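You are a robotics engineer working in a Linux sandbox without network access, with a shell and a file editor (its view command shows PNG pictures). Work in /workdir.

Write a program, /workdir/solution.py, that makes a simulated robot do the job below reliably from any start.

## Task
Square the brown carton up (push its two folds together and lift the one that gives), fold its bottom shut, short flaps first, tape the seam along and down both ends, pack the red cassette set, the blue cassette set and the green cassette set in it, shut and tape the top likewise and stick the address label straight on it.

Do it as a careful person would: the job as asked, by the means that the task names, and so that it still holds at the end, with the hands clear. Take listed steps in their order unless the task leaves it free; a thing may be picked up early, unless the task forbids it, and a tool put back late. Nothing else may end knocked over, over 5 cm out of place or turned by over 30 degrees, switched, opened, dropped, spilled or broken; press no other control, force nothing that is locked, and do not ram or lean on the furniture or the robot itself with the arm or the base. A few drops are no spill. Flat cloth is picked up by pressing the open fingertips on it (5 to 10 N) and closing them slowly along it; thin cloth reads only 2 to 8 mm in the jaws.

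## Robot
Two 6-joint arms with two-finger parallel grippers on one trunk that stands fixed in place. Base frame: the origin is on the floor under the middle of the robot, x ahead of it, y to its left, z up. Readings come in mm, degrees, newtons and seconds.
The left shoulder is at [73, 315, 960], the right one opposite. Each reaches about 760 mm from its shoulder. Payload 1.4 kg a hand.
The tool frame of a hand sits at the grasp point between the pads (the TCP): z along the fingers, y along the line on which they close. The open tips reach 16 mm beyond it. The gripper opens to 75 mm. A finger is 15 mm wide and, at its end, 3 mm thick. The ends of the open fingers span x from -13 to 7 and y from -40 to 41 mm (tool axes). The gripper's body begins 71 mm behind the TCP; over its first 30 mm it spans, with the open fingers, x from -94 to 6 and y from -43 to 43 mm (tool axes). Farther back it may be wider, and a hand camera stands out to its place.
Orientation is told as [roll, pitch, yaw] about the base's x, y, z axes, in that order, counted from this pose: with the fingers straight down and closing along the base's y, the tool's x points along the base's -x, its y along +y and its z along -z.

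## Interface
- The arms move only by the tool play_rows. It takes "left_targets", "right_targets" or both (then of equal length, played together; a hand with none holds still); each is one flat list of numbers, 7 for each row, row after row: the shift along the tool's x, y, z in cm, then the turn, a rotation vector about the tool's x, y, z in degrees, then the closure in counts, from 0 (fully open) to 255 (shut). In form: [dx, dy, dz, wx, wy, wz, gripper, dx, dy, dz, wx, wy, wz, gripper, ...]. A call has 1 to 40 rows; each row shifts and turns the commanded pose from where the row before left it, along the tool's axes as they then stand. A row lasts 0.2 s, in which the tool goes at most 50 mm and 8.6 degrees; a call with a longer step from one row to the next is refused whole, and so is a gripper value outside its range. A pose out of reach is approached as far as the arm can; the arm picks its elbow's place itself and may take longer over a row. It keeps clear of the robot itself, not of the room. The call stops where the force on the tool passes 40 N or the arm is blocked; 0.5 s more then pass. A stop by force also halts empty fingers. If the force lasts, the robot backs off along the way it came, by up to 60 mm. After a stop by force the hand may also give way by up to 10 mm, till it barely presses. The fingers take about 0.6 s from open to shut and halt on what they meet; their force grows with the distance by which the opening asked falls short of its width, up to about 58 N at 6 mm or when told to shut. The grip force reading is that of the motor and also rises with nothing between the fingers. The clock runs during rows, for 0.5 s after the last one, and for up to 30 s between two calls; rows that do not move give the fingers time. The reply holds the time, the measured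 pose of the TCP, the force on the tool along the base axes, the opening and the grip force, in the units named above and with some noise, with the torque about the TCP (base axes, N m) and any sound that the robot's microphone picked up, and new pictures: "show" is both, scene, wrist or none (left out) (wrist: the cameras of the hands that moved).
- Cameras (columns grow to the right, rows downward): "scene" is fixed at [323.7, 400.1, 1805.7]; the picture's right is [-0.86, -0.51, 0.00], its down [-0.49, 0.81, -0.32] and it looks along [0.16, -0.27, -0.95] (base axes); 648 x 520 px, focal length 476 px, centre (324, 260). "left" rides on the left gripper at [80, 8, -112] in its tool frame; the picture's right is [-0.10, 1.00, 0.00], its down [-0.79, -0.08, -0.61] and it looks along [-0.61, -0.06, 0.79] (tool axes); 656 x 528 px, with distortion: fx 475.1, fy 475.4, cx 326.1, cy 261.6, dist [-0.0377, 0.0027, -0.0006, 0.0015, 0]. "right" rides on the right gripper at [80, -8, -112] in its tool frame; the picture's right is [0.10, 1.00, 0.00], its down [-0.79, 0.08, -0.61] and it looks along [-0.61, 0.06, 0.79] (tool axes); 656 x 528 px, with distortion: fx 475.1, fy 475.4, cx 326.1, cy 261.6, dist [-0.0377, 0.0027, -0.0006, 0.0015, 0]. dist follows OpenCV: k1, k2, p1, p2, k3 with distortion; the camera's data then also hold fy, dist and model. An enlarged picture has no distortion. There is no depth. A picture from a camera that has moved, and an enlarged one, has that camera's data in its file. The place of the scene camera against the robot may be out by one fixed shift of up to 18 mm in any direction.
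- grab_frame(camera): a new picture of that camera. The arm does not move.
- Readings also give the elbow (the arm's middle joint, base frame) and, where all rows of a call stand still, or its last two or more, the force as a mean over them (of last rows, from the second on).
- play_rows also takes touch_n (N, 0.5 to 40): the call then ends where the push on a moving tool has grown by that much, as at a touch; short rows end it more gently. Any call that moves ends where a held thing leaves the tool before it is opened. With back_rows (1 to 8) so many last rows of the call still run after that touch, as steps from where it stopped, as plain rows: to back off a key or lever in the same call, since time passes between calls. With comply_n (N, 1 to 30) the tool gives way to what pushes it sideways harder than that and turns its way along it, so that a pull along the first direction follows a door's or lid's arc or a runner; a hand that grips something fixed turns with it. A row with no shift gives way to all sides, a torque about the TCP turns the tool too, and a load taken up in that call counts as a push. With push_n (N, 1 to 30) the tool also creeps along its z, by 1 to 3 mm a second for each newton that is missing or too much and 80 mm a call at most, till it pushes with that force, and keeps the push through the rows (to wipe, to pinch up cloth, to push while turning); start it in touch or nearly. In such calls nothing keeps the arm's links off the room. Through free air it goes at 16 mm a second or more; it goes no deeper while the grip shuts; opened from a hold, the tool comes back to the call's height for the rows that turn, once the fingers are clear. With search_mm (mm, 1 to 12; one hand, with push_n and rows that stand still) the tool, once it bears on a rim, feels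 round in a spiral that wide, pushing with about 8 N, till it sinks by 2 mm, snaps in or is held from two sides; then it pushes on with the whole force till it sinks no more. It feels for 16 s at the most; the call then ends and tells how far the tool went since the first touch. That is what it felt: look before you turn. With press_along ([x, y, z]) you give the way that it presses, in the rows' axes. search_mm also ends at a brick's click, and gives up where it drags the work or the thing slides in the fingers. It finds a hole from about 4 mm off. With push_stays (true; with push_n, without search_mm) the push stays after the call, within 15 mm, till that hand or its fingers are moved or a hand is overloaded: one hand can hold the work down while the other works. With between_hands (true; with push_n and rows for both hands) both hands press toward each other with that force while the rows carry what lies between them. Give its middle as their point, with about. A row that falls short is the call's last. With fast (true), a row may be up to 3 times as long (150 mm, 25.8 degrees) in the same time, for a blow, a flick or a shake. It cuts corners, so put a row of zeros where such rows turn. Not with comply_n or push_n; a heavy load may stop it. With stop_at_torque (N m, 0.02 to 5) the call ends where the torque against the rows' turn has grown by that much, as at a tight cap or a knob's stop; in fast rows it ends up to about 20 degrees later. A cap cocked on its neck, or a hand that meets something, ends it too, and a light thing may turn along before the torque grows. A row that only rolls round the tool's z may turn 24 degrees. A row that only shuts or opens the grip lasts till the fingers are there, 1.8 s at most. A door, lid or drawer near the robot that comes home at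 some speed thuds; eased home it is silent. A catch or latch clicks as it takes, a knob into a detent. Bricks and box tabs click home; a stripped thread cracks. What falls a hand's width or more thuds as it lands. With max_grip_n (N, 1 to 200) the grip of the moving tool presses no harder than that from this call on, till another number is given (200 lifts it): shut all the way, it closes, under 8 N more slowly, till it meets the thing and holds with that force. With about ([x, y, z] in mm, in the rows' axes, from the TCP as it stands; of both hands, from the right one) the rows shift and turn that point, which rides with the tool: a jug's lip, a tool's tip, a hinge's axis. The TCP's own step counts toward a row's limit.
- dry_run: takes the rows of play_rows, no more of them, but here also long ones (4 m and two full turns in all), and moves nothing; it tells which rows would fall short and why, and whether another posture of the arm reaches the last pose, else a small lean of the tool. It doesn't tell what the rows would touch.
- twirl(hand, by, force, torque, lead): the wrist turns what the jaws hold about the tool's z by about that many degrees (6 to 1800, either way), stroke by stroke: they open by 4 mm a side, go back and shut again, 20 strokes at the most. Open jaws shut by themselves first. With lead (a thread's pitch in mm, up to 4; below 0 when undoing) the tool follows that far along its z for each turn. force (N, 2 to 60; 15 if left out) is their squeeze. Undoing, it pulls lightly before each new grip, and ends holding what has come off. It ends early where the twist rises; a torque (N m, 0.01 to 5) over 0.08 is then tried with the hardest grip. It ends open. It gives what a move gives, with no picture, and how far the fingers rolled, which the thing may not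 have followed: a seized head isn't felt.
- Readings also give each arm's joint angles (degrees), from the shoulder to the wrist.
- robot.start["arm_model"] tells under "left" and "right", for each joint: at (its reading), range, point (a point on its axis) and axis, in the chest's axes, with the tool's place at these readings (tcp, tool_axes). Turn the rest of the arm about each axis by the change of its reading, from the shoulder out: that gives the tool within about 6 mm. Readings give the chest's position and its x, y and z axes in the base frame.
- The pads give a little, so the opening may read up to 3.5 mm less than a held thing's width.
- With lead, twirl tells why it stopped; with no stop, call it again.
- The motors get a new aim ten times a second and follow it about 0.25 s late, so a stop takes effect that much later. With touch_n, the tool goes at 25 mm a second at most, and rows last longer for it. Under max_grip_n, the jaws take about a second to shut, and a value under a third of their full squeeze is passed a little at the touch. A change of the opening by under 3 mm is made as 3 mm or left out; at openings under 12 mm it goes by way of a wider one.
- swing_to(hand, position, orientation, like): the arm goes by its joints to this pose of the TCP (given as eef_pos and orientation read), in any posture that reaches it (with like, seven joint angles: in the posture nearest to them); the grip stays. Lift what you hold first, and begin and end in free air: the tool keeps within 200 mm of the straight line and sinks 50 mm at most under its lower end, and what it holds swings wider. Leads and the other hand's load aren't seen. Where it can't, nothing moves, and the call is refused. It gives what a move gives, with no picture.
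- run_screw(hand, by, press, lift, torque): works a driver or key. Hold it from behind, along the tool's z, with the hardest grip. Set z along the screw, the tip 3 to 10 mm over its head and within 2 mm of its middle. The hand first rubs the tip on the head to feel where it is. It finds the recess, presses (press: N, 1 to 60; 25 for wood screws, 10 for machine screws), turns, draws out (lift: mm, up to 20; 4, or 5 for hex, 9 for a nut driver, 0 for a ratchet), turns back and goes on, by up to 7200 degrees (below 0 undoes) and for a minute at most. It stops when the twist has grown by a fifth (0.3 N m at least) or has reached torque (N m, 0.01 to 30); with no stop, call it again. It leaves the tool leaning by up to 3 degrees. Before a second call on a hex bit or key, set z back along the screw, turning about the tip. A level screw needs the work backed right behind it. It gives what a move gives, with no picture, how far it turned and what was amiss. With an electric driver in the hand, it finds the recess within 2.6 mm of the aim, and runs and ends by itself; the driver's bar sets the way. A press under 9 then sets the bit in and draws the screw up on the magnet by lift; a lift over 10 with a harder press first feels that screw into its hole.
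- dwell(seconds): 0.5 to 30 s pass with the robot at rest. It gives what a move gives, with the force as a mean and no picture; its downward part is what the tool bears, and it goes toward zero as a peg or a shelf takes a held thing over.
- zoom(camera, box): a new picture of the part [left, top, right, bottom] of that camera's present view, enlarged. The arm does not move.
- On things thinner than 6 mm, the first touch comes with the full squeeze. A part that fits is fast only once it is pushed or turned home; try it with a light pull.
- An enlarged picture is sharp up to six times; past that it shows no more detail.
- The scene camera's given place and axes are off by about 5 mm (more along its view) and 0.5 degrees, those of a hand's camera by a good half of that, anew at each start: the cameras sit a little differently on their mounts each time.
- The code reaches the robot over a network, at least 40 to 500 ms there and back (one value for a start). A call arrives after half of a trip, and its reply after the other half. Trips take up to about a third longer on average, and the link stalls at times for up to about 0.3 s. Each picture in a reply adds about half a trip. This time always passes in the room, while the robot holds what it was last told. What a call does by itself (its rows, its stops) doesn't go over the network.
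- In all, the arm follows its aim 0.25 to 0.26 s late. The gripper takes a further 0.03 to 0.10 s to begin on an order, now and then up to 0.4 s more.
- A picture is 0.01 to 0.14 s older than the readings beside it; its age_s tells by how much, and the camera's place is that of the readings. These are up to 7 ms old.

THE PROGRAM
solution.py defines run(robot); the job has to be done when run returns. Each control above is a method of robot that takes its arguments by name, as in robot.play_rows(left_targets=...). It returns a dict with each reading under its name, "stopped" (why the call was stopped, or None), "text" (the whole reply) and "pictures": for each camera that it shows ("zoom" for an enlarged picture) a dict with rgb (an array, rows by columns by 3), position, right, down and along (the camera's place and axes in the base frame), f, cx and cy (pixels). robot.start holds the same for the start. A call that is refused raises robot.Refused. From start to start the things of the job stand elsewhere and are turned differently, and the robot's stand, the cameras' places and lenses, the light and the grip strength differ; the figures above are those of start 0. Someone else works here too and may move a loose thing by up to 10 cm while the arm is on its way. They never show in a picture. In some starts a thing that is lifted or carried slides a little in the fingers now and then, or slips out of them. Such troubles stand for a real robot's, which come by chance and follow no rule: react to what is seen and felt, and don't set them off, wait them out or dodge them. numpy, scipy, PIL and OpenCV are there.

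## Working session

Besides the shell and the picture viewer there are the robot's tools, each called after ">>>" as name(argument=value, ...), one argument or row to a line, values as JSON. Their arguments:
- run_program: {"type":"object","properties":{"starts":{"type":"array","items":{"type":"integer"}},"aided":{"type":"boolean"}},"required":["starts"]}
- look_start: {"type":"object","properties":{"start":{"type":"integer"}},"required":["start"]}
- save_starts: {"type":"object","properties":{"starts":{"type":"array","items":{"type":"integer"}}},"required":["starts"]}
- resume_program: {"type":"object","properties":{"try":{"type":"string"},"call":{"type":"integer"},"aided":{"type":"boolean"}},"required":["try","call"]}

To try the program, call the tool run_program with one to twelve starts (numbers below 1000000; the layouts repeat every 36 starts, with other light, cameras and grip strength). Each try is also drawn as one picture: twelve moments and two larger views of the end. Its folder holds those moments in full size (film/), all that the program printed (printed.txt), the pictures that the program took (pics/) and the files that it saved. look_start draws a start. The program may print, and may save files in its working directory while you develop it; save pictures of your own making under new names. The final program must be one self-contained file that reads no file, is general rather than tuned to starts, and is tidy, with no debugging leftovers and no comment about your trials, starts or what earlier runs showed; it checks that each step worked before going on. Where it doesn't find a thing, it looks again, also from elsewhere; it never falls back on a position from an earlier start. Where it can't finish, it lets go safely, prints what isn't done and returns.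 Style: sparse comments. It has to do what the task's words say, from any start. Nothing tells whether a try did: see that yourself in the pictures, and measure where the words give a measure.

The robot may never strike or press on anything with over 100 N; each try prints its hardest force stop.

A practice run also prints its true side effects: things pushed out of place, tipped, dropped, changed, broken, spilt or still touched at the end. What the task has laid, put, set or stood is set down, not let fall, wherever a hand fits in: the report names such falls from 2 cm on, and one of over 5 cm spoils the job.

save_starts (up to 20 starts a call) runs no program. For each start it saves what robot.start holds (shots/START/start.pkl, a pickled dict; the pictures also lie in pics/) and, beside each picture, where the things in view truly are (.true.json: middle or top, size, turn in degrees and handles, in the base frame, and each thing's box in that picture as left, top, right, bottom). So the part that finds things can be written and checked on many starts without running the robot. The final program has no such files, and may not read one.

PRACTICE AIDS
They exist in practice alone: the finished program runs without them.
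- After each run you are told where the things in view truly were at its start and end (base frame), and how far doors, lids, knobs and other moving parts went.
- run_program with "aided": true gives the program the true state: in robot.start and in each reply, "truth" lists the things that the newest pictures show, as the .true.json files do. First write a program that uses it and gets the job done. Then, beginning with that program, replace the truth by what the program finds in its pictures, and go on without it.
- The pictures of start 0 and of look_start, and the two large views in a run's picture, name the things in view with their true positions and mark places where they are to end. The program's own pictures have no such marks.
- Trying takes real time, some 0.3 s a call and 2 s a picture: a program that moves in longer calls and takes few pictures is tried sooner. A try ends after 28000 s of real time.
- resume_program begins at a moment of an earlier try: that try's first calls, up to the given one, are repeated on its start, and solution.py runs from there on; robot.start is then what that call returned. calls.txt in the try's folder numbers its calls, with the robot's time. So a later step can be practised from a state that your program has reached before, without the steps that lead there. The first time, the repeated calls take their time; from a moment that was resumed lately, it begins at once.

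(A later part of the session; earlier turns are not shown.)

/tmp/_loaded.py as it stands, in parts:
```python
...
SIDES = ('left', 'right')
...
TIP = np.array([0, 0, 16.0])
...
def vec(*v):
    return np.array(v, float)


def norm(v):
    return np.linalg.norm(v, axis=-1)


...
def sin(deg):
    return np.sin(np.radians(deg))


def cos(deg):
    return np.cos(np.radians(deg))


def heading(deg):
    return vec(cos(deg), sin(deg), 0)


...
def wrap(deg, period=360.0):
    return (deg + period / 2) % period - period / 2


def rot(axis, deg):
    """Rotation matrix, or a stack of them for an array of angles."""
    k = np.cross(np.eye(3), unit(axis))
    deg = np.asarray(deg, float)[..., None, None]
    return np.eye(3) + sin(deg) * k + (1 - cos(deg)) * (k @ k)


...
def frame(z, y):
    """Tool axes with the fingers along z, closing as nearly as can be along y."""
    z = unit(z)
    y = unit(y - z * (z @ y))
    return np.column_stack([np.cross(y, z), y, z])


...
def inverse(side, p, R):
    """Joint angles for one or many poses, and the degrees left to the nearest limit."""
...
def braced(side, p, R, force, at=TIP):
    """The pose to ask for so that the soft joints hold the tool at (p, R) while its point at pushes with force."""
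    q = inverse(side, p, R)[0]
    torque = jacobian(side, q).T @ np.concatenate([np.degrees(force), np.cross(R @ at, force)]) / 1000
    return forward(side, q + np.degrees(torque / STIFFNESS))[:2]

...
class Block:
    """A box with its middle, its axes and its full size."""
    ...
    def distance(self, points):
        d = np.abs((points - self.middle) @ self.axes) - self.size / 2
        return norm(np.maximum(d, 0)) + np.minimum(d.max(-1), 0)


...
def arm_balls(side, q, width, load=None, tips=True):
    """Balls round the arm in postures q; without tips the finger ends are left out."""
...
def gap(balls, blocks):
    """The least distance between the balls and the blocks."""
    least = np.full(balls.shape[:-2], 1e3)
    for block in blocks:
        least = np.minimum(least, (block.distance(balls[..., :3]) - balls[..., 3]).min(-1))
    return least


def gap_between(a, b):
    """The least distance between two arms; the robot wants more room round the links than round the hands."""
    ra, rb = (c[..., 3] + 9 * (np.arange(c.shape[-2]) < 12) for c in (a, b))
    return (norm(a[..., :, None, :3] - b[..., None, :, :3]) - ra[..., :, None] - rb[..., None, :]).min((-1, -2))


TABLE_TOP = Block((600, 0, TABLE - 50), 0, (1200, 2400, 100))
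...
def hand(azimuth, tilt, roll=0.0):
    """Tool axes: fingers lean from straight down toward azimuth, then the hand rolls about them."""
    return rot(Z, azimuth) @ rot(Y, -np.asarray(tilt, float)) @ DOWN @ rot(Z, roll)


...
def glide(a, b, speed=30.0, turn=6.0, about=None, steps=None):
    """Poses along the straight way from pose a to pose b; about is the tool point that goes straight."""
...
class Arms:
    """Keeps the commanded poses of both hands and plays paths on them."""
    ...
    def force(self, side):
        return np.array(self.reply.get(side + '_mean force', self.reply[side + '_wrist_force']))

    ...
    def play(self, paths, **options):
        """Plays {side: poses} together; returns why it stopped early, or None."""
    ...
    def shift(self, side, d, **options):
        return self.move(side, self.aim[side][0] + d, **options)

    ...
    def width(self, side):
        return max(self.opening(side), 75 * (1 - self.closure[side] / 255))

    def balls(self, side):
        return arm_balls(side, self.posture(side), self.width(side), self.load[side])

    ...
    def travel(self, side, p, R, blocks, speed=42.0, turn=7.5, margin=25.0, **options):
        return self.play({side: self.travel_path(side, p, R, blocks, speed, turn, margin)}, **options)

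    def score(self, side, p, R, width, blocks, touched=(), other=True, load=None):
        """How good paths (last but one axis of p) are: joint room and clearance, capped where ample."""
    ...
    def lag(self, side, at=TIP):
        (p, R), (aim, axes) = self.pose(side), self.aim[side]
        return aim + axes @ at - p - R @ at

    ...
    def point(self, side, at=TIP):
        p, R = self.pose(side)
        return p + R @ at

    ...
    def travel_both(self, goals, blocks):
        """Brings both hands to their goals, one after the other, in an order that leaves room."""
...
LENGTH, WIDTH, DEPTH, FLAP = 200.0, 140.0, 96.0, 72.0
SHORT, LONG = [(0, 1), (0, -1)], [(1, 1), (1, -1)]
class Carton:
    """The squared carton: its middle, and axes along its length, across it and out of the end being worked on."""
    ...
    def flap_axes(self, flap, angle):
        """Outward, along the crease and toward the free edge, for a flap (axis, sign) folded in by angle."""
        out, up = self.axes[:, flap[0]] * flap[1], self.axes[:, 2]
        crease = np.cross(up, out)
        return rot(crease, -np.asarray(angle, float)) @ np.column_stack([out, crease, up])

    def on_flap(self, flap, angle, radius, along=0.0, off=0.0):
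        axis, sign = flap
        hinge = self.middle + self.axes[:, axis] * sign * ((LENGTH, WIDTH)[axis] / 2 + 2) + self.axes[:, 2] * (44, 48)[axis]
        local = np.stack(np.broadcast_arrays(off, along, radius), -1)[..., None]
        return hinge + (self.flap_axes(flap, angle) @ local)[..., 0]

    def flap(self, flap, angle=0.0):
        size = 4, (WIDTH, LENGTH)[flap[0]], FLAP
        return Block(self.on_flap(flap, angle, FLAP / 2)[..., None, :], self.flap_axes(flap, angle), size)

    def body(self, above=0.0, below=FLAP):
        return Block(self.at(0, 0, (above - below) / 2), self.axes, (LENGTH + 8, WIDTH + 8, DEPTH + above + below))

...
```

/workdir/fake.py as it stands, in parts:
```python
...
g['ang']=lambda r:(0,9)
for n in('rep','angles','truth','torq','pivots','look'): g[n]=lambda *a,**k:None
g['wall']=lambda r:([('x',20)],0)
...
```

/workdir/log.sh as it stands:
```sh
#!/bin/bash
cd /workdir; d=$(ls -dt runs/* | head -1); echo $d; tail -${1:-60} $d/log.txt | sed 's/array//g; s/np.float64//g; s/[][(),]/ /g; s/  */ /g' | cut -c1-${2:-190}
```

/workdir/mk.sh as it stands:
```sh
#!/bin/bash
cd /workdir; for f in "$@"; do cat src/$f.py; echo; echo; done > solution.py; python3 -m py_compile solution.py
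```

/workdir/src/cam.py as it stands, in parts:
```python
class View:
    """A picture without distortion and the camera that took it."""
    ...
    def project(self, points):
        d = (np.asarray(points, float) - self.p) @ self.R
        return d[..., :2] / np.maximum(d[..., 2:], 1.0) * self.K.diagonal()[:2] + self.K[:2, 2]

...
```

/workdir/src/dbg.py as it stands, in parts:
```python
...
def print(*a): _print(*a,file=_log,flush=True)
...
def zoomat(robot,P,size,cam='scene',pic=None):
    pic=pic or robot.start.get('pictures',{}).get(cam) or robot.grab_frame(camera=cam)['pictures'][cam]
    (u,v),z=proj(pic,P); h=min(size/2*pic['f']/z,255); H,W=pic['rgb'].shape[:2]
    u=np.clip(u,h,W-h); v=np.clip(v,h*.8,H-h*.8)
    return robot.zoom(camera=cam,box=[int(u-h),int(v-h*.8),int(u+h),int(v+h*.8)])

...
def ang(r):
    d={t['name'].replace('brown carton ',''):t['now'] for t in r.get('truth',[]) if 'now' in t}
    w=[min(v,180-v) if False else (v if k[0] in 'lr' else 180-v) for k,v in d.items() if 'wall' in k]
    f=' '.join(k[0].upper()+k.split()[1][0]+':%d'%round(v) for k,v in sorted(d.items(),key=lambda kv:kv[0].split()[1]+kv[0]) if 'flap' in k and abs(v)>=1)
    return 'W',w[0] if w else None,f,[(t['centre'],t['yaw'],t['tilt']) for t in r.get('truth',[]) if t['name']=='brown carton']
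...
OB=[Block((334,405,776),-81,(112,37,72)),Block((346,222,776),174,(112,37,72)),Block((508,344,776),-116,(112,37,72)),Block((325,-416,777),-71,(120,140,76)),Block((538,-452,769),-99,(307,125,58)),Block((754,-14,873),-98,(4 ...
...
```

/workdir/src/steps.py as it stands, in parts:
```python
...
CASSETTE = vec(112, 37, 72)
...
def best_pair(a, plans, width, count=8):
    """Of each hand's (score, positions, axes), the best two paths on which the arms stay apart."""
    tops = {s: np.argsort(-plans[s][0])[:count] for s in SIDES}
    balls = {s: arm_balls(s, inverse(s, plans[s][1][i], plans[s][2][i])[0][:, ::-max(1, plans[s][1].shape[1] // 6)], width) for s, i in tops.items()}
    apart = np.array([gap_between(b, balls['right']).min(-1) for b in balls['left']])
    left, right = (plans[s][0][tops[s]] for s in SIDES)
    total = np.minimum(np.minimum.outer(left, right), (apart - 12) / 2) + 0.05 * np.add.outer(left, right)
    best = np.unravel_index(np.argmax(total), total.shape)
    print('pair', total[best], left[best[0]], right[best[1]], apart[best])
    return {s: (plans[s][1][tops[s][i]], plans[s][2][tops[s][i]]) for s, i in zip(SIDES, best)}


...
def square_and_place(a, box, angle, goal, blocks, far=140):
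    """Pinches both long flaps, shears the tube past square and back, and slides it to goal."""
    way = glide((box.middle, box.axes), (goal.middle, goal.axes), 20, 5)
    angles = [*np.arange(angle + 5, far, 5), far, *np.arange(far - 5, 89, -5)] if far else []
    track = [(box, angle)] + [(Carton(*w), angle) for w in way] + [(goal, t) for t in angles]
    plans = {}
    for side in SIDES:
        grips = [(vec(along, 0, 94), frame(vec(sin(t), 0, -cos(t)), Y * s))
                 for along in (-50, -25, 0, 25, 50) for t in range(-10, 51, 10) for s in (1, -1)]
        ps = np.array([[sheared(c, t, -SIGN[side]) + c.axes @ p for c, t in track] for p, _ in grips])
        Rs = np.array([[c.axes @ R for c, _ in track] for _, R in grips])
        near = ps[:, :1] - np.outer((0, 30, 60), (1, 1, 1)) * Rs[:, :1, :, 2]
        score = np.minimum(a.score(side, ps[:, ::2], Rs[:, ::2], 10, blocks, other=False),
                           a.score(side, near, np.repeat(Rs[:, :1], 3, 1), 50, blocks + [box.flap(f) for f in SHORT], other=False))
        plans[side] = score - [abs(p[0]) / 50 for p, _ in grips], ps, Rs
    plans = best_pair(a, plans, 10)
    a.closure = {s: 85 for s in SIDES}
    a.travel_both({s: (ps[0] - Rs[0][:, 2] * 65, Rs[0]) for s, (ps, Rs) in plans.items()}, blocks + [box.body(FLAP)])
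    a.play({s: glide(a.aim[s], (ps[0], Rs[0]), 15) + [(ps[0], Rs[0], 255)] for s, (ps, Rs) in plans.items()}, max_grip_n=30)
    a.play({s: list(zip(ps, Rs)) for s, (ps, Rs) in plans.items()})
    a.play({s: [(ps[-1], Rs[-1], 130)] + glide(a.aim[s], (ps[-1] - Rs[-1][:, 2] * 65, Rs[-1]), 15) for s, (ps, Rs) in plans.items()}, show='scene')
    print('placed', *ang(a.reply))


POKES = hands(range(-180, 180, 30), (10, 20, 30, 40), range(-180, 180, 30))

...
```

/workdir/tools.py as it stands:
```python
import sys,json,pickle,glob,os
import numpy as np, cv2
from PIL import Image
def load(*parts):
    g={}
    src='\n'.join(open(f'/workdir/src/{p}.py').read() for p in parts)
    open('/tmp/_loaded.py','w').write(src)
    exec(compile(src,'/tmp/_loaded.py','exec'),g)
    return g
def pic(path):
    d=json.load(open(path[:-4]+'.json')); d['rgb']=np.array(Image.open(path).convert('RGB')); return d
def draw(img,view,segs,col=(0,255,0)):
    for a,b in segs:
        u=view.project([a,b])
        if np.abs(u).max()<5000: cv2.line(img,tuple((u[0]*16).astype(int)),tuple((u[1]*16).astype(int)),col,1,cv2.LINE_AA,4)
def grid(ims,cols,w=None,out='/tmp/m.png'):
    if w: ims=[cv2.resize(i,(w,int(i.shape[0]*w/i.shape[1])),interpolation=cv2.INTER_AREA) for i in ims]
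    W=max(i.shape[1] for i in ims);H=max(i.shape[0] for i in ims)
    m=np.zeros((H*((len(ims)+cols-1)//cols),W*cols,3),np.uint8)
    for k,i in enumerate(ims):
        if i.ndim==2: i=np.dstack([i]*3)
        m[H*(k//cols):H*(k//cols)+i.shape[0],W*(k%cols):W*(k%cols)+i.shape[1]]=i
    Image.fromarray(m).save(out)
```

```bash
cd /workdir
cat >> src/dbg.py <<'E'
def true_box(robot,up=1,yaw=-35,r=None):
    r=r or robot.grab_frame(camera='scene'); T={t['name'].replace('brown carton','').strip():t for t in r.get('truth',[])}
    if '' not in T or robot.__class__.__name__=='Fake': return None
    c=np.array(T['']['centre']); y=T['']['yaw']; y=yaw+wrap(y-yaw,180); n=heading(y+90)
    others=[np.array(t['centre']) for k,t in T.items() if 'wall' in k or 'inside' in k and 'centre' in t]
    if 'back wall' in T: c=(c+T['back wall']['centre'])/2
    else: c=c+n*72*np.sign((np.mean(others,0)-c)@n)
    print('box',c,y); return Carton(c,y)
def st(a,tag=''): print(tag,*ang(a.reply),*[(s[0],a.lag(s).round().astype(int).tolist(),a.force(s).round().astype(int).tolist()) for s in SIDES])
E
cat > src/shut.py <<'E'
CREASE = 160.0, 230.0


def fold_tips(box, flap, angles, radius, along):
    """Where a fingertip bears on a flap at these angles, and the force that it takes."""
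    angles = np.asarray(angles, float)
    push = -box.flap_axes(flap, angles)[..., 0] * (CREASE[flap[0]] / radius * np.clip(angles / 25, 0, 1))[:, None]
    return box.on_flap(flap, angles, radius, along, 4), push


def tip_path(side, tips, forces, R, at=TIP):
    return [braced(side, t - R @ at, R, f, at) for t, f in zip(tips, forces)]


def tip_plan(a, side, tips, Rs, blocks, touched, width=0, at=TIP, other=False):
    ps = tips - (Rs @ at)[:, None]
    Rs = np.repeat(Rs[:, None], len(tips), 1)
    return a.score(side, ps, Rs, width, blocks, touched, other), ps, Rs


def best_of(plan, tag=''):
    i = np.argmax(plan[0])
    print(tag, 'best', plan[0][i], (plan[0] > 6).sum(), 'z', plan[2][i, 0, :, 2].round(2).tolist(), 'x', plan[2][i, 0, :, 0].round(2).tolist())
    return plan[2][i, 0]


def shut_flaps(a, box, blocks):
    near, far, first, second = (0, -1), (0, 1), (1, 1), (1, -1)
    length, across = box.axes[:, 0], box.axes[:, 1]
    upright = [box.flap(f) for f in LONG]
    lead = vec(-18, -8, 0, 10, 20, 30, 40, 50, 60, 70, 80, 90, 100, 100, 100, 100)
    trail = vec(-18, -8, 0, 10, 20, 30, 40, 48, 53, 57, 60, 62, 65, 76, 87, 97)
    finger = vec(0, -39, 16)
    spread = frame(across * sin(15) - Z * cos(15), -length)
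    lt, lf = fold_tips(box, near, lead, 48, 10)
    rt, rf = fold_tips(box, far, trail, 62, -25)
    plans = {'left': tip_plan(a, 'left', lt, POKES, blocks + upright, [box.flap(near, lead), box.body()]),
             'right': tip_plan(a, 'right', rt, spread[None], blocks + upright, [], 75, finger)}
    print('right', plans['right'][0], spread[:, 0])
    R = best_pair(a, plans, {'left': 0, 'right': 75}, 200)['left'][1][0]
    print(R[:, 2], R[:, 0])
    a.closure = {'left': 255, 'right': 0}
    paths = {'left': tip_path('left', lt, lf, R), 'right': tip_path('right', rt, rf, spread, finger)}
    a.travel_both({s: p[0] for s, p in paths.items()}, blocks + [box.body(FLAP)])
    for part in (slice(0, 7), slice(7, 13), slice(13, 16)):
        a.play({s: p[part] for s, p in paths.items()}, show='scene'); st(a, 'short')
    print('right tip', (a.point('right') - box.middle) @ box.axes)
    a.play({'left': glide(a.aim['left'], (lt[-1] + Z * 25 - length * 10 - R @ TIP, R), 8)}, show='scene'); st(a, 'released')

    angles = vec(-18, -8, 0, 10, 20, 30, 40, 50, 60)
    lt, lf = fold_tips(box, first, np.r_[angles, 70, 80, 92], 55, 30)
    R = best_of(tip_plan(a, 'left', lt[:9], POKES, blocks + [box.flap(second)], [box.flap(first, angles), box.body()], other=True), 'L1')
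    path = tip_path('left', lt, lf, R)
    a.travel('left', *path[0], blocks + upright + [box.body()])
    for part in (slice(0, 5), slice(5, 9)):
        a.play({'left': path[part]}, show='scene'); st(a, 'L1')
    a.shift('right', Z * 25 - across * 3, speed=8)
    a.shift('right', Z * 75 - across * 15, show='scene'); st(a, 'right off')
    a.play({'left': path[9:]}, show='scene'); st(a, 'L1')

    angles = vec(-18, -8, 0, 10, 20, 30, 40, 50, 60, 70, 80, 92)
    rt, rf = fold_tips(box, second, angles, 50, 10)
    R = best_of(tip_plan(a, 'right', rt, POKES, blocks, [box.flap(second, angles), box.body()], other=True), 'L2')
    path = tip_path('right', rt, rf, R)
    a.closure['right'] = 255
    a.travel('right', *path[0], blocks + [box.flap(second), box.body()])
    for part in (slice(0, 7), slice(7, 12)):
        a.play({'right': path[part]}, show='scene'); st(a, 'L2')
E
python3 - <<'E'
s=open('/workdir/src/steps.py').read()
s=s.replace("[:, ::-max(1, plans[s][1].shape[1] // 6)], width)","[:, ::-max(1, plans[s][1].shape[1] // 6)], width[s])").replace("best_pair(a, plans, 10)","best_pair(a, plans, dict.fromkeys(SIDES, 10))")
s=s.replace("apart = np.array([gap_between(b, balls['right']).min(-1) for b in balls['left']])","apart = np.array([gap_between(b, balls['right']).min(-1) for b in balls['left']])")
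open('/workdir/src/steps.py','w').write(s)
E
cat > src/x5.py <<'E'
def run(robot):
    a=Arms(robot); B=[OB[0],Block((419,514,776),90,CASSETTE),Block((496,496,776),90,CASSETTE)]+OB[3:]+[TABLE_TOP]
    box=true_box(robot) or Carton((478,-33,859),-35)
    shut_flaps(a,box,B)
    zoomat(robot,box.middle+Z*50,350)
E
sed -i "s/for n in('rep',/for n in('st','rep',/" fake.py
./mk.sh kin space motion box steps shut dbg x5; time PARK=1 python3 fake.py 13; cat log.txt
```

```text
right [-12.] [-0.6 -0.8 -0.3]
pair -11.916797613667244 12.685674251242528 -11.953410786885115 -8.073920185525624
[ 0.6 -0.3 -0.8] [-0.8 -0.1 -0.6]Traceback (most recent call last):
  File "/workdir/fake.py", line 38, in <module>
    g['run'](Fake(sys.argv[1]))
    ~~~~~~~~^^^^^^^^^^^^^^^^^^^
  File "solution.py", line 840, in run
    shut_flaps(a,box,B)
    ~~~~~~~~~~^^^^^^^^^
  File "solution.py", line 729, in shut_flaps
    a.travel_both({s: p[0] for s, p in paths.items()}, blocks + [box.body(FLAP)])
    ~~~~~~~~~~~~~^^^^^^^^^^^^^^^^^^^^^^^^^^^^^^^^^^^^^^^^^^^^^^^^^^^^^^^^^^^^^^^^
  File "solution.py", line 415, in travel_both
    raise Trouble('the arms cannot both get to their places')
Trouble: the arms cannot both get to their places

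real	0m1.380s
user	0m1.248s
sys	0m0.143s
```

```bash
cd /workdir; cat > ex.py <<'E'
from tools import *
G=load('kin','space','motion','box','steps','shut'); globals().update({k:v for k,v in G.items() if not k.startswith('__')})
np.set_printoptions(precision=1,suppress=True,linewidth=200)
NAMES=['U']*4+['F']*4+['Fw']+['W1','W2','W3']+['H%d'%i for i in range(12)]+['H2','M1','M2','M3']+['st']*4+['cam']+['f%d'%(i%10) for i in range(20)]
def explain(side,ps,Rs,w,blocks,step=3):
    q,room=inverse(side,ps,Rs); b=arm_balls(side,q,w)
    D=np.array([B.distance(b[...,:3])-b[...,3] for B in blocks])
    for i in list(range(0,len(ps)-1,step))+[len(ps)-1]:
        k,j=np.unravel_index(D[:,i].argmin(),D[:,i].shape); print(side[0],i,q[i].round().astype(int).tolist(),int(room[i]),'gap',int(D[k,i,j]),k,NAMES[j])
    return b
def apart(a,b):
    ra,rb=(c[...,3]+9*(np.arange(c.shape[-2])<12) for c in(a,b)); d=norm(a[:,None,:3]-b[None,:,:3])-ra[:,None]-rb; i,j=np.unravel_index(d.argmin(),d.shape); return int(d.min()),NAMES[i],NAMES[j]
E
cat > /tmp/d.py <<'E'
import sys; sys.path.insert(0,'/workdir')
from ex import *
box=Carton((478,-33,859),-35); length, across = box.axes[:, 0], box.axes[:, 1]
trail = vec(-18, -8, 0, 10, 20, 30, 40, 48, 53, 57, 60, 62, 65, 76, 87, 97); finger = vec(0, -39, 16)
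spread = frame(across * sin(15) - Z * cos(15), -length); print(spread@Y)
rt, rf = fold_tips(box, (0,1), trail, 62, -25)
explain('right',rt-spread@finger,np.repeat(spread[None],16,0),75,[box.flap(f) for f in LONG])
E
python3 /tmp/d.py
```

```text
[-0.8  0.6 -0. ]
r 0 [22, 61, 14, 92, 82, -32] -11 gap 13 1 f3
r 3 [25, 60, 14, 93, 83, -29] -5 gap 25 1 f1
r 6 [28, 51, 32, 83, 83, -26] 3 gap 31 1 f3
r 9 [30, 46, 44, 76, 84, -25] 9 gap 28 1 f3
r 12 [30, 45, 48, 73, 84, -24] 11 gap 25 1 f6
r 15 [31, 43, 60, 64, 84, -23] 20 gap 14 1 H11
```

```bash
cd /workdir; cat lay.py | head -60; cat tab.py | head -30
```

```text
import json,glob,numpy as np,cv2,pickle
from PIL import Image
def layout(s):
    T={}
    for f in glob.glob(f'shots/{s}/pics/*.true.json'):
        for t in json.load(open(f))['things']:
            if 'centre' in t and 'size' in t: T[(t['name'],tuple(t['centre']))]=t
    return list(T.values())
if __name__=='__main__':
  S=0.24; ims=[]
  for s in range(36):
    im=np.full((200,320,3),255,np.uint8)
    px=lambda p:(int(160-p[1]*S),int(200-(p[0]-130)*S))
    def rect(c,yaw,sz,col,th=1):
        u=np.array([np.cos(np.radians(yaw)),np.sin(np.radians(yaw))]); v=np.array([-u[1],u[0]])
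        cv2.polylines(im,[np.array([px(np.array(c[:2])+u*a*sz[0]/2+v*b*sz[1]/2) for a,b in((1,1),(1,-1),(-1,-1),(-1,1))])],True,col,th,cv2.LINE_AA)
    for x in (200,400,600,800): cv2.line(im,px((x,700)),px((x,-700)),(225,225,225))
    for y in (-300,0,300): cv2.line(im,px((100,y)),px((1000,y)),(225,225,225))
    for t in layout(s):
        n=t['name']
        if n=='brown carton':
            u=np.array([np.cos(np.radians(t['yaw'])),np.sin(np.radians(t['yaw']))]); c=np.array(t['centre'][:2])
            rect(c+u*70,t['yaw'],(340,240),(160,90,0),2); cv2.circle(im,px(c-u*100),4,(160,90,0),-1)
        elif 'carton' in n: pass
        else: rect(t['centre'],t['yaw'],t['size'],{'cassette set':(0,0,255),'red tape gun':(255,0,0),'label feeder':(0,140,0),'address label':(0,200,0)}.get(n,(90,90,90)))
    cv2.putText(im,str(s),(3,14),0,0.5,(0,0,0)); cv2.rectangle(im,(0,0),(319,199),(0,0,0))
    ims.append(im)
  Image.fromarray(np.vstack([np.hstack(ims[i:i+6]) for i in range(0,36,6)])).save('/tmp/m.png')
import json,pickle
for s in range(36):
    d=json.load(open(f'shots/{s}/pics/000_scene.true.json'))['things']
    st=pickle.load(open(f'shots/{s}/start.pkl','rb'))
    o=[]
    for t in d:
        n=t['name']
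        if n in('brown carton','label feeder'): o.append(f"{n.split()[-1][:4]} {[int(v) for v in t['centre']]} {int(t['yaw'])}"+(f" {t['size']}" if n=='brown carton' else ''))
        elif n=='cassette set': o.append(f"c{[int(v) for v in t['centre'][:2]]}{int(t['yaw'])}")
        elif 'carton' not in n and n!='address label': o.append(f"{n} {t.get('centre')} {t.get('yaw')} {t.get('size')}")
    print(s,' '.join(o))
```

```bash
cd /workdir; cat > /tmp/d.py <<'E'
import sys; sys.path.insert(0,'/workdir')
from tools import *
G=load('kin','cam'); View=G['View']
# top view of every layout, rectified to the table
ims=[]; S=0.2
for s in range(36):
    V=View(pic(f'shots/{s}/pics/000_scene.png'))
    yy,xx=np.meshgrid(np.arange(780,-780,-1/S),np.arange(1080,120,-1/S))
    u=V.project(np.stack([xx,yy,0*xx+740],-1)).astype(np.float32)
    im=cv2.remap(V.rgb,u[...,0],u[...,1],cv2.INTER_LINEAR); im=(255*(im/255.)**.7).astype(np.uint8)
    for x in(300,600): cv2.line(im,(0,int((1080-x)*S)),(12,int((1080-x)*S)),(0,255,255)); cv2.circle(im,(int(780*S),int((1080-x)*S)),2,(0,255,255),-1)
    cv2.putText(im,str(s),(3,14),0,.5,(255,255,0)); ims.append(im)
grid(ims,6)
E
python3 /tmp/d.py
```

```text
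(no output)
```

View /tmp/m.png

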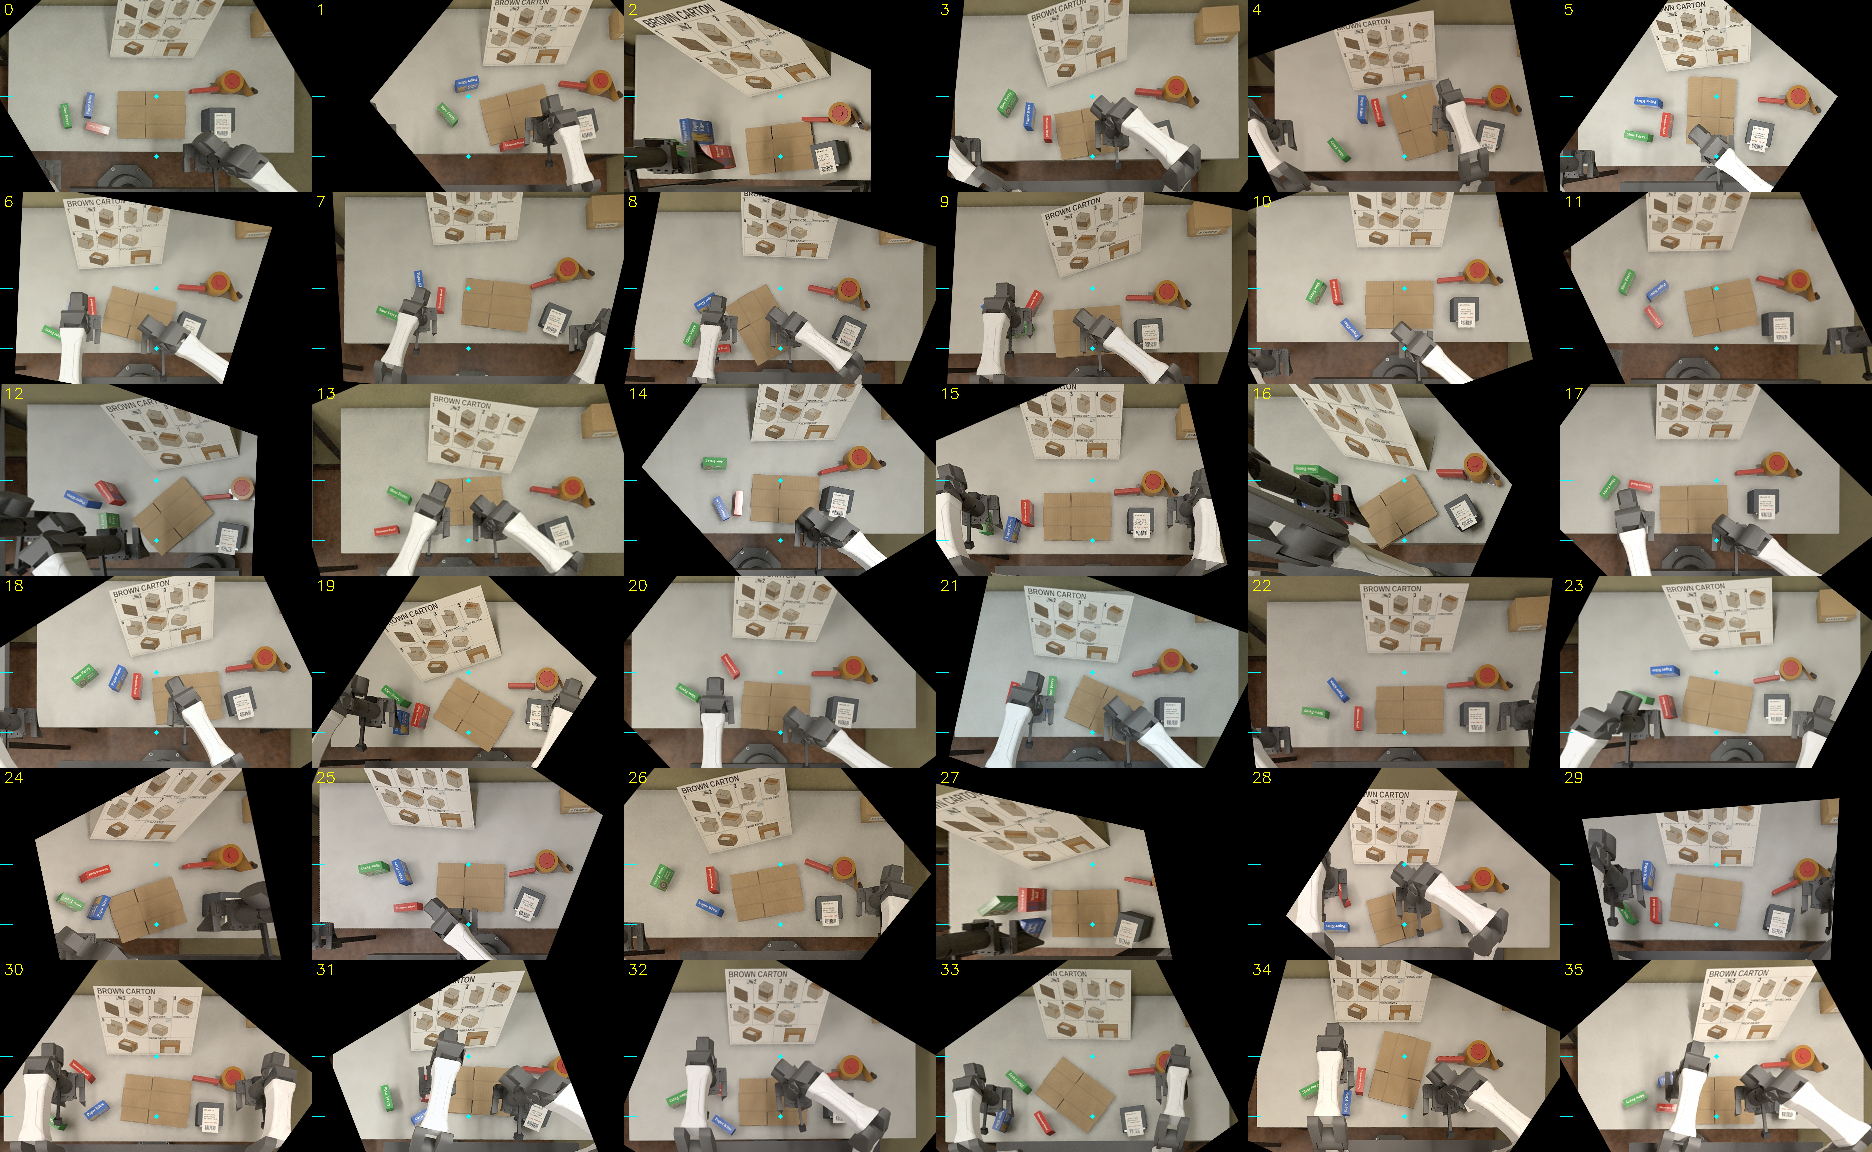

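```bash
cd /workdir; python3 - <<'E'
s=open('/workdir/src/shut.py').read()
s=s.replace('''def tip_path(side, tips, forces, R, at=TIP):
    return [braced(side, t - R @ at, R, f, at) for t, f in zip(tips, forces)]''','''def tip_path(side, tips, forces, Rs, at=TIP):
    return [braced(side, t - R @ at, R, f, at) for t, f, R in zip(tips, forces, np.broadcast_to(Rs, (len(tips), 3, 3)))]''')
s=s.replace('''    ps = tips - (Rs @ at)[:, None]
    Rs = np.repeat(Rs[:, None], len(tips), 1)
''','''    Rs = np.repeat(Rs[:, None], len(tips), 1) if Rs.ndim == 3 else Rs
    ps = tips - Rs @ at
''')
s=s.replace("spread = frame(across * sin(15) - Z * cos(15), -length)","spread = rot(length, np.interp(trail, (0, 97), (-15, 15))) @ frame(-Z, -length)")
s=s.replace("print('right', plans['right'][0], spread[:, 0])","print('right', plans['right'][0], spread[-1, :, 2])")
open('/workdir/src/shut.py','w').write(s)
E
./mk.sh kin space motion box steps shut dbg x5; time PARK=1 python3 fake.py 13; cat log.txt
```

```text
right [-59.] [ 0.1  0.2 -1. ]
pair -61.336028087279175 13.108106544960147 -59.039460394787795 -20.831968181332048
[ 0.4 -0.2 -0.9] [-0.9 -0.1 -0.4]Traceback (most recent call last):
  File "/workdir/fake.py", line 38, in <module>
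    g['run'](Fake(sys.argv[1]))
    ~~~~~~~~^^^^^^^^^^^^^^^^^^^
  File "solution.py", line 840, in run
    shut_flaps(a,box,B)
    ~~~~~~~~~~^^^^^^^^^
  File "solution.py", line 729, in shut_flaps
    a.travel_both({s: p[0] for s, p in paths.items()}, blocks + [box.body(FLAP)])
    ~~~~~~~~~~~~~^^^^^^^^^^^^^^^^^^^^^^^^^^^^^^^^^^^^^^^^^^^^^^^^^^^^^^^^^^^^^^^^
  File "solution.py", line 415, in travel_both
    raise Trouble('the arms cannot both get to their places')
Trouble: the arms cannot both get to their places

real	0m1.109s
user	0m1.224s
sys	0m0.060s
```

```bash
cd /workdir; sed -i 's/(0, 97), (-15, 15))/(0, 97), (35, 17))/' src/shut.py
./mk.sh kin space motion box steps shut dbg x5; time PARK=1 python3 fake.py 13; cat log.txt
```

```text
right [8.4] [ 0.2  0.2 -1. ]
pair 3.7592290690719885 8.36606855984618 8.410283912632991 17.84082289089606
[ 0.3 -0.6 -0.8] [ 0.9  0.5 -0. ]Traceback (most recent call last):
  File "/workdir/fake.py", line 38, in <module>
    g['run'](Fake(sys.argv[1]))
    ~~~~~~~~^^^^^^^^^^^^^^^^^^^
  File "solution.py", line 840, in run
    shut_flaps(a,box,B)
    ~~~~~~~~~~^^^^^^^^^
  File "solution.py", line 729, in shut_flaps
    a.travel_both({s: p[0] for s, p in paths.items()}, blocks + [box.body(FLAP)])
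    ~~~~~~~~~~~~~^^^^^^^^^^^^^^^^^^^^^^^^^^^^^^^^^^^^^^^^^^^^^^^^^^^^^^^^^^^^^^^^
  File "solution.py", line 415, in travel_both
    raise Trouble('the arms cannot both get to their places')
Trouble: the arms cannot both get to their places

real	0m1.111s
user	0m1.213s
sys	0m0.085s
```

```bash
cd /workdir; sed -i 's/blocks + \[box.body(FLAP)\])$/blocks + [box.body()] + [box.flap(f) for f in SHORT + LONG])/' src/shut.py; sed -i 's/POKES = hands(range(-180, 180, 30), (10, 20, 30, 40), range(-180, 180, 30))/POKES = hands(range(-180, 180, 20), (15, 30, 42, 55), range(-180, 180, 30))/' src/steps.py
./mk.sh kin space motion box steps shut dbg x5; time PARK=1 python3 fake.py 13; cat log.txt
```

```text
right [8.4] [ 0.2  0.2 -1. ]
pair 4.373431523719189 7.087288828461363 8.410283912632991 19.197105773328943
[ 0.4 -0.7 -0.6] [ 0.6  0.7 -0.4]
right tip [ -0.1 -27.   38.4]
L1 best 12.4134101875905 9 z [-0.14, -0.81, -0.57] x [-0.1, -0.56, 0.82]
L2 best 15.0 144 z [0.51, 0.43, -0.74] x [-0.57, -0.48, -0.67]
real	0m2.835s
user	0m2.745s
sys	0m0.281s
```

>>> resume_program(
  try="038_start13",
  call=112,
  aided=true,
)

```text
start 13: the program ran to its end; ended at 259 s after 17 calls; force stops 1, the hardest at 48 N; side effects: post carton back is still touched; post carton front bottom is still touched; picture: runs/041_start13/film.png
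truly, at the start (base frame, mm): brown carton middle [487.0, 71.0, 742.0], turned -88.0 degrees; cassette set middle [334.0, 405.0, 776.0], turned -81.0 degrees; brown carton inside top [444.0, 70.0, 813.0], turned -88.0 degrees; cassette set middle [346.0, 212.0, 776.0], turned 174.0 degrees; cassette set middle [508.0, 344.0, 776.0], turned -116.0 degrees; address label middle [305.0, -424.0, 815.0], turned -71.0 degrees; brown carton back bottom flap middle [408.0, -72.0, 751.0], turned to 0.0 degrees (shut 90.0, open 0.0); brown carton front bottom flap middle [403.0, 68.0, 742.0], turned to 0.0 degrees (shut 90.0, open 0.0); brown carton left bottom flap middle [406.0, 98.0, 748.0], turned to 0.0 degrees (shut 90.0, open 0.0); brown carton back wall middle [492.0, -68.0, 751.0], turned to 178.0 degrees (shut 90.0, open 0.0); brown carton left wall middle [485.0, 102.0, 748.0], turned to 2.0 degrees (shut 90.0, open 0.0); brown carton back top flap middle [576.0, -65.0, 751.0], turned to 0.0 degrees (shut 90.0, open 0.0); brown carton front top flap middle [570.0, 75.0, 742.0], turned to 0.0 degrees (shut 90.0, open 0.0); brown carton left top flap middle [565.0, 105.0, 748.0], turned to 0.0 degrees (shut 90.0, open 0.0); label feeder middle [330.0, -416.0, 777.0], turned -71.0 degrees
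truly, at the end (base frame, mm): brown carton middle [447.0, -117.0, 859.0], turned 38.0 degrees; cassette set middle [334.0, 405.0, 776.0], turned -81.0 degrees; cassette set middle [419.0, 514.0, 776.0], turned -90.0 degrees; cassette set middle [496.0, 496.0, 776.0], turned -91.0 degrees; brown carton back bottom flap middle [473.0, 25.0, 943.0], turned to -6.7 degrees (shut 90.0, open 0.0); brown carton front bottom flap middle [444.0, -114.0, 942.0], turned to 8.0 degrees (shut 90.0, open 0.0); brown carton back wall middle [476.0, 22.0, 859.0], turned to 140.6 degrees (shut 90.0, open 0.0); brown carton right bottom flap middle [541.0, 13.0, 939.0], turned to 1.9 degrees (shut 90.0, open 0.0); brown carton right wall middle [542.0, 13.0, 859.0], turned to 39.4 degrees (shut 90.0, open 0.0); brown carton left bottom flap middle [378.0, -108.0, 939.0], turned to -4.0 degrees (shut 90.0, open 0.0); brown carton back top flap middle [476.0, 22.0, 776.0], turned to 0.8 degrees (shut 90.0, open 0.0); brown carton left wall middle [380.0, -109.0, 859.0], turned to 39.4 degrees (shut 90.0, open 0.0); brown carton right top flap middle [542.0, 13.0, 779.0], turned to -0.0 degrees (shut 90.0, open 0.0); brown carton front top flap middle [445.0, -115.0, 775.0], turned to 4.9 degrees (shut 90.0, open 0.0); brown carton left top flap middle [379.0, -108.0, 779.0], turned to -1.7 degrees (shut 90.0, open 0.0); leaflet middle [754.0, -14.0, 873.0], turned -98.0 degrees
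truly, parts that move: brown carton back bottom flap turns from 90 (shut) to 0 (open) degrees: 0 at the start, -8.9 to 0 on the way, -6.7 at the end; brown carton front bottom flap turns from 90 (shut) to 0 (open) degrees: 0 at the start, -1.1 to 8 on the way, 8 at the end; brown carton left bottom flap turns from 90 (shut) to 0 (open) degrees: 0 at the start, -4 to 0.9 on the way, -4 at the end; brown carton back wall turns from 90 (shut) to 0 (open) degrees: 178 at the start, 79.9 to 178 on the way, 140.6 at the end; brown carton left wall turns from 90 (shut) to 0 (open) degrees: 2 at the start, 2 to 100.1 on the way, 39.4 at the end; brown carton back top flap turns from 90 (shut) to 0 (open) degrees: 0 at the start, -3.7 to 1.1 on the way, 0.8 at the end; brown carton front top flap turns from 90 (shut) to 0 (open) degrees: 0 at the start, 0 to 4.9 on the way, 4.9 at the end; brown carton left top flap turns from 90 (shut) to 0 (open) degrees: 0 at the start, -1.7 to 0 on the way, -1.7 at the end
```

```bash
cd /workdir; ./log.sh 24 200
```

```text
runs/041_start13
box 469.5 -28. 859. -35.0
right 8.4 0.2 0.2 -1. 
pair 4.373431523719139 7.087288828461365 8.410283912632877 19.197105773328854
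 0.4 -0.7 -0.6 0.6 0.7 -0.4 
short W 47.3 Bb:-4 Fb:-1 Rb:6 381.0 -92.0 859.0 -13.0 90 'l' 4 -4 3 -2 2 0 'r' -10 2 -6 1 -1 0 
short W 24.2 Bb:-6 Fb:-1 Rb:7 Bt:-4 381.0 -70.0 859.0 -8.0 90 'l' -9 13 -26 -4 3 10 'r' -8 2 -5 1 -2 1 
short W 46.5 Bb:-6 Fb:-1 Rb:2 385.0 -124.0 859.0 20.0 90 'l' -1 1 -5 -2 2 3 'r' -2 1 -9 -1 -5 8 
right tip 2. -26.5 47.6 
released W 46.900000000000006 Bb:-7 Rb:2 385.0 -123.0 859.0 20.0 90 'l' -1 -2 2 0 0 0 'r' -2 0 -8 0 -2 4 
L1 best 14.011615862768991 9 z -0.14 -0.81 -0.57 x -0.1 -0.56 0.82 
L1 W 47.1 Bb:-7 Rb:2 Bt:1 386.0 -122.0 859.0 20.0 90 'l' -1 -3 0 2 0 0 'r' -2 0 -7 0 0 6 
L1 W 46.900000000000006 Bb:-9 Rb:2 Bt:-1 385.0 -125.0 859.0 19.0 90 'l' 2 -5 2 2 3 1 'r' -3 2 -7 0 -3 5 
right off W 60.400000000000006 Bb:-7 Rb:2 379.0 -136.0 859.0 9.0 90 'l' 1 -2 2 1 0 0 'r' -3 1 -4 -3 -1 0 
L1 W 60.400000000000006 Bb:-7 Rb:2 379.0 -136.0 859.0 9.0 90 'l' 0 -2 -4 0 0 1 'r' -3 1 -4 -2 0 -1 
L2 best 15.0 145 z 0.51 0.43 -0.74 x -0.57 -0.48 -0.67 
L2 W 35.099999999999994 Bb:-7 Fb:5 Lb:-2 Rb:2 Bt:1 422.0 -129.0 859.0 38.0 90 'l' 0 -3 -4 0 3 2 'r' -7 18 -6 -4 -8 10 
STOP 258.5 tion: -0.2 0.1 960.0 chest axes: 1.0 0.0 0.0002 0.0 1.0 -0.0001 -0.0002 0.0001 1.0 stops so far: 1 the hardest at 48 N stopped in row 5 right hand : the force on the tool passed its limit a
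L2 W 39.400000000000006 Bb:-7 Fb:8 Lb:-4 Rb:2 Ft:5 Lt:-2 447.0 -117.0 859.0 38.0 90 'l' 0 -3 -5 -1 0 0 'r' 0 0 0 -2 -1 15 
```

```bash
cd /workdir
python3 - <<'E'
s=open('/workdir/src/shut.py').read()
s=s.replace("lead = vec(-18, -8, 0, 10, 20, 30, 40, 50, 60, 70, 80, 90, 100, 100, 100, 100)","lead = vec(25, 30, 35, 40, 45, 50, 55, 60, 65, 70, 80, 90, 100, 100, 100, 100)")
s=s.replace("trail = vec(-18, -8, 0, 10, 20, 30, 40, 48, 53, 57, 60, 62, 65, 76, 87, 97)","trail = vec(25, 30, 35, 40, 45, 48, 51, 54, 56, 58, 60, 62, 65, 76, 87, 97)")
s=s.replace("[box.flap(f) for f in SHORT + LONG])","upright + [box.flap(f, 48) for f in SHORT])")
open('/workdir/src/shut.py','w').write(s)
E
sed -i 's/Carton((478,-33,859),-35)/Carton((464,-23,859),-35)/' src/x5.py
./mk.sh kin space motion box steps shut dbg x5; time PARK=1 python3 fake.py 13; cat log.txt
```

```text
right [8.4] [ 0.2  0.2 -1. ]
pair 4.373431523719097 7.087288828461296 8.410283912632831 19.19710577332878
[ 0.4 -0.7 -0.6] [ 0.6  0.7 -0.4]
right tip [ -0.1 -27.   38.4]
L1 best 14.455725503141169 9 z [-0.14, -0.81, -0.57] x [-0.1, -0.56, 0.82]
L2 best 15.0 149 z [0.51, 0.43, -0.74] x [-0.57, -0.48, -0.67]
real	0m5.271s
user	0m2.981s
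sys	0m0.425s
```

```bash
cd /workdir; cat > /tmp/d.py <<'E'
import sys; sys.path.insert(0,'/workdir')
from ex import *
box=Carton((464,-23,859),-35); length, across = box.axes[:, 0], box.axes[:, 1]
lead=vec(25,60,100,100); trail=vec(25,54,65,97); finger = vec(0, -39, 16)
spread = rot(length, np.interp(trail, (0, 97), (35, 17))) @ frame(-Z, -length)
rt, rf = fold_tips(box, (0,1), trail, 62, -25)
br=explain('right',rt-spread@finger,spread,75,[box.flap(f) for f in LONG],1)
for rad,al in((48,10),(40,-20)):
 lt,_=fold_tips(box,(0,-1),lead,rad,al)
 for az,t,r in((-35,45,0),(-35,45,90),(-35,45,-90),(-35,60,90),(-35,60,-90),(-60,45,-60),(-60,45,-100),(-60,50,90)):
    R=hand(az,t,r); Rs=np.repeat(R[None],4,0); q,room=inverse('left',lt-R@TIP,Rs); b=arm_balls('left',q,0)
    print(az,t,r,room.round(),gap(b,[box.flap(f) for f in LONG]).round(),gap(arm_balls('left',q,0,tips=False),[box.body()]).round(),[apart(x,y) for x,y in zip(b,br)][1:])
E
python3 /tmp/d.py
```

```text
r 0 [26, 29, 71, 53, 76, -26] 31 gap 23 1 f3
r 1 [30, 31, 70, 56, 80, -23] 30 gap 21 1 f3
r 2 [31, 33, 70, 56, 81, -22] 30 gap 17 1 f6
r 3 [33, 38, 67, 58, 84, -21] 27 gap 11 1 H10
-35 45 0 [61. 64. 61. 61.] [50. 30. 16. 16.] [65. 46. 15. 15.] [(11, 'f9', 'f9'), (-9, 'f9', 'f8'), (-3, 'f9', 'H5')]
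-35 45 90 [39. 39. 38. 38.] [22. -0. -5. -5.] [62. 43. 11. 11.] [(38, 'f0', 'f0'), (34, 'f2', 'f0'), (18, 'f0', 'f0')]
-35 45 -90 [28. 28. 28. 28.] [34.  6. -9. -9.] [62. 43. 11. 11.] [(38, 'f0', 'f0'), (37, 'f1', 'f0'), (16, 'f0', 'f0')]
-35 60 90 [35. 36. 36. 36.] [26.  7.  0.  0.] [55. 34.  2.  2.] [(39, 'f0', 'f0'), (39, 'f2', 'f0'), (18, 'f0', 'f0')]
-35 60 -90 [28. 28. 28. 28.] [38. 14.  6.  6.] [55. 34.  2.  2.] [(38, 'f0', 'f0'), (38, 'f0', 'f0'), (17, 'f0', 'f0')]
-60 45 -60 [63. 65. 63. 63.] [ 25.   5. -12. -12.] [62. 43. 12. 12.] [(13, 'H0', 'f9'), (11, 'H0', 'f9'), (-4, 'H3', 'f9')]
-60 45 -100 [44. 43. 43. 43.] [ 11.  -2. -16. -16.] [57. 39.  7.  7.] [(38, 'f0', 'f0'), (38, 'f0', 'f0'), (16, 'H6', 'f9')]
-60 50 90 [15. 14. 14. 14.] [42. 30. 23. 23.] [59. 40.  8.  8.] [(38, 'f0', 'f0'), (39, 'f0', 'f0'), (18, 'f0', 'f0')]
-35 45 0 [58. 61. 59. 59.] [40. 27.  8.  8.] [58. 42. 16. 16.] [(14, 'f9', 'f9'), (2, 'f9', 'f8'), (0, 'f9', 'f9')]
-35 45 90 [36. 35. 35. 35.] [33. 10. -1. -1.] [56. 39. 12. 12.] [(58, 'H5', 'f7'), (44, 'H5', 'f6'), (32, 'f2', 'f2')]
-35 45 -90 [32. 32. 32. 32.] [15. -1. -8. -8.] [56. 39. 12. 12.] [(60, 'f0', 'f0'), (53, 'H9', 'f8'), (37, 'H9', 'f9')]
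-35 60 90 [32. 34. 33. 33.] [42. 22. 14. 14.] [49. 30.  3.  3.] [(61, 'f2', 'f0'), (54, 'f2', 'f0'), (36, 'f2', 'f2')]
-35 60 -90 [31. 31. 31. 31.] [21. 10.  4.  4.] [49. 30.  3.  3.] [(61, 'f0', 'f0'), (58, 'f0', 'f0'), (39, 'f0', 'f2')]
-60 45 -60 [62. 63. 63. 63.] [  7.  -4. -12. -12.] [55. 39. 13. 13.] [(42, 'H3', 'f9'), (36, 'H3', 'f9'), (15, 'H3', 'f9')]
-60 45 -100 [48. 47. 47. 47.] [ 0. -4. -9. -9.] [49. 35.  8.  8.] [(61, 'f0', 'f0'), (57, 'H9', 'f9'), (31, 'H9', 'f9')]
-60 50 90 [10. 10. 10. 10.] [35. 26. 21. 21.] [53. 36. 10. 10.] [(62, 'f0', 'f0'), (59, 'f2', 'f0'), (40, 'f0', 'f2')]
```

```bash
cd /workdir; sed -i 's/fold_tips(box, near, lead, 48, 10)/fold_tips(box, near, lead, 42, 28)/' src/shut.py
./mk.sh kin space motion box steps shut dbg x5; time PARK=1 python3 fake.py 13; cat log.txt
```

```text
right [8.4] [ 0.2  0.2 -1. ]
pair 3.51121279360078 5.039295401813987 8.410283912632831 17.677467655756878
[ 0.6 -0.5 -0.6] [-0.8 -0.5 -0.4]
right tip [ -0.1 -27.   38.4]
L1 best 14.455725503141169 9 z [-0.14, -0.81, -0.57] x [-0.1, -0.56, 0.82]
L2 best 15.0 149 z [0.51, 0.43, -0.74] x [-0.57, -0.48, -0.67]
real	0m4.575s
user	0m2.571s
sys	0m0.303s
```

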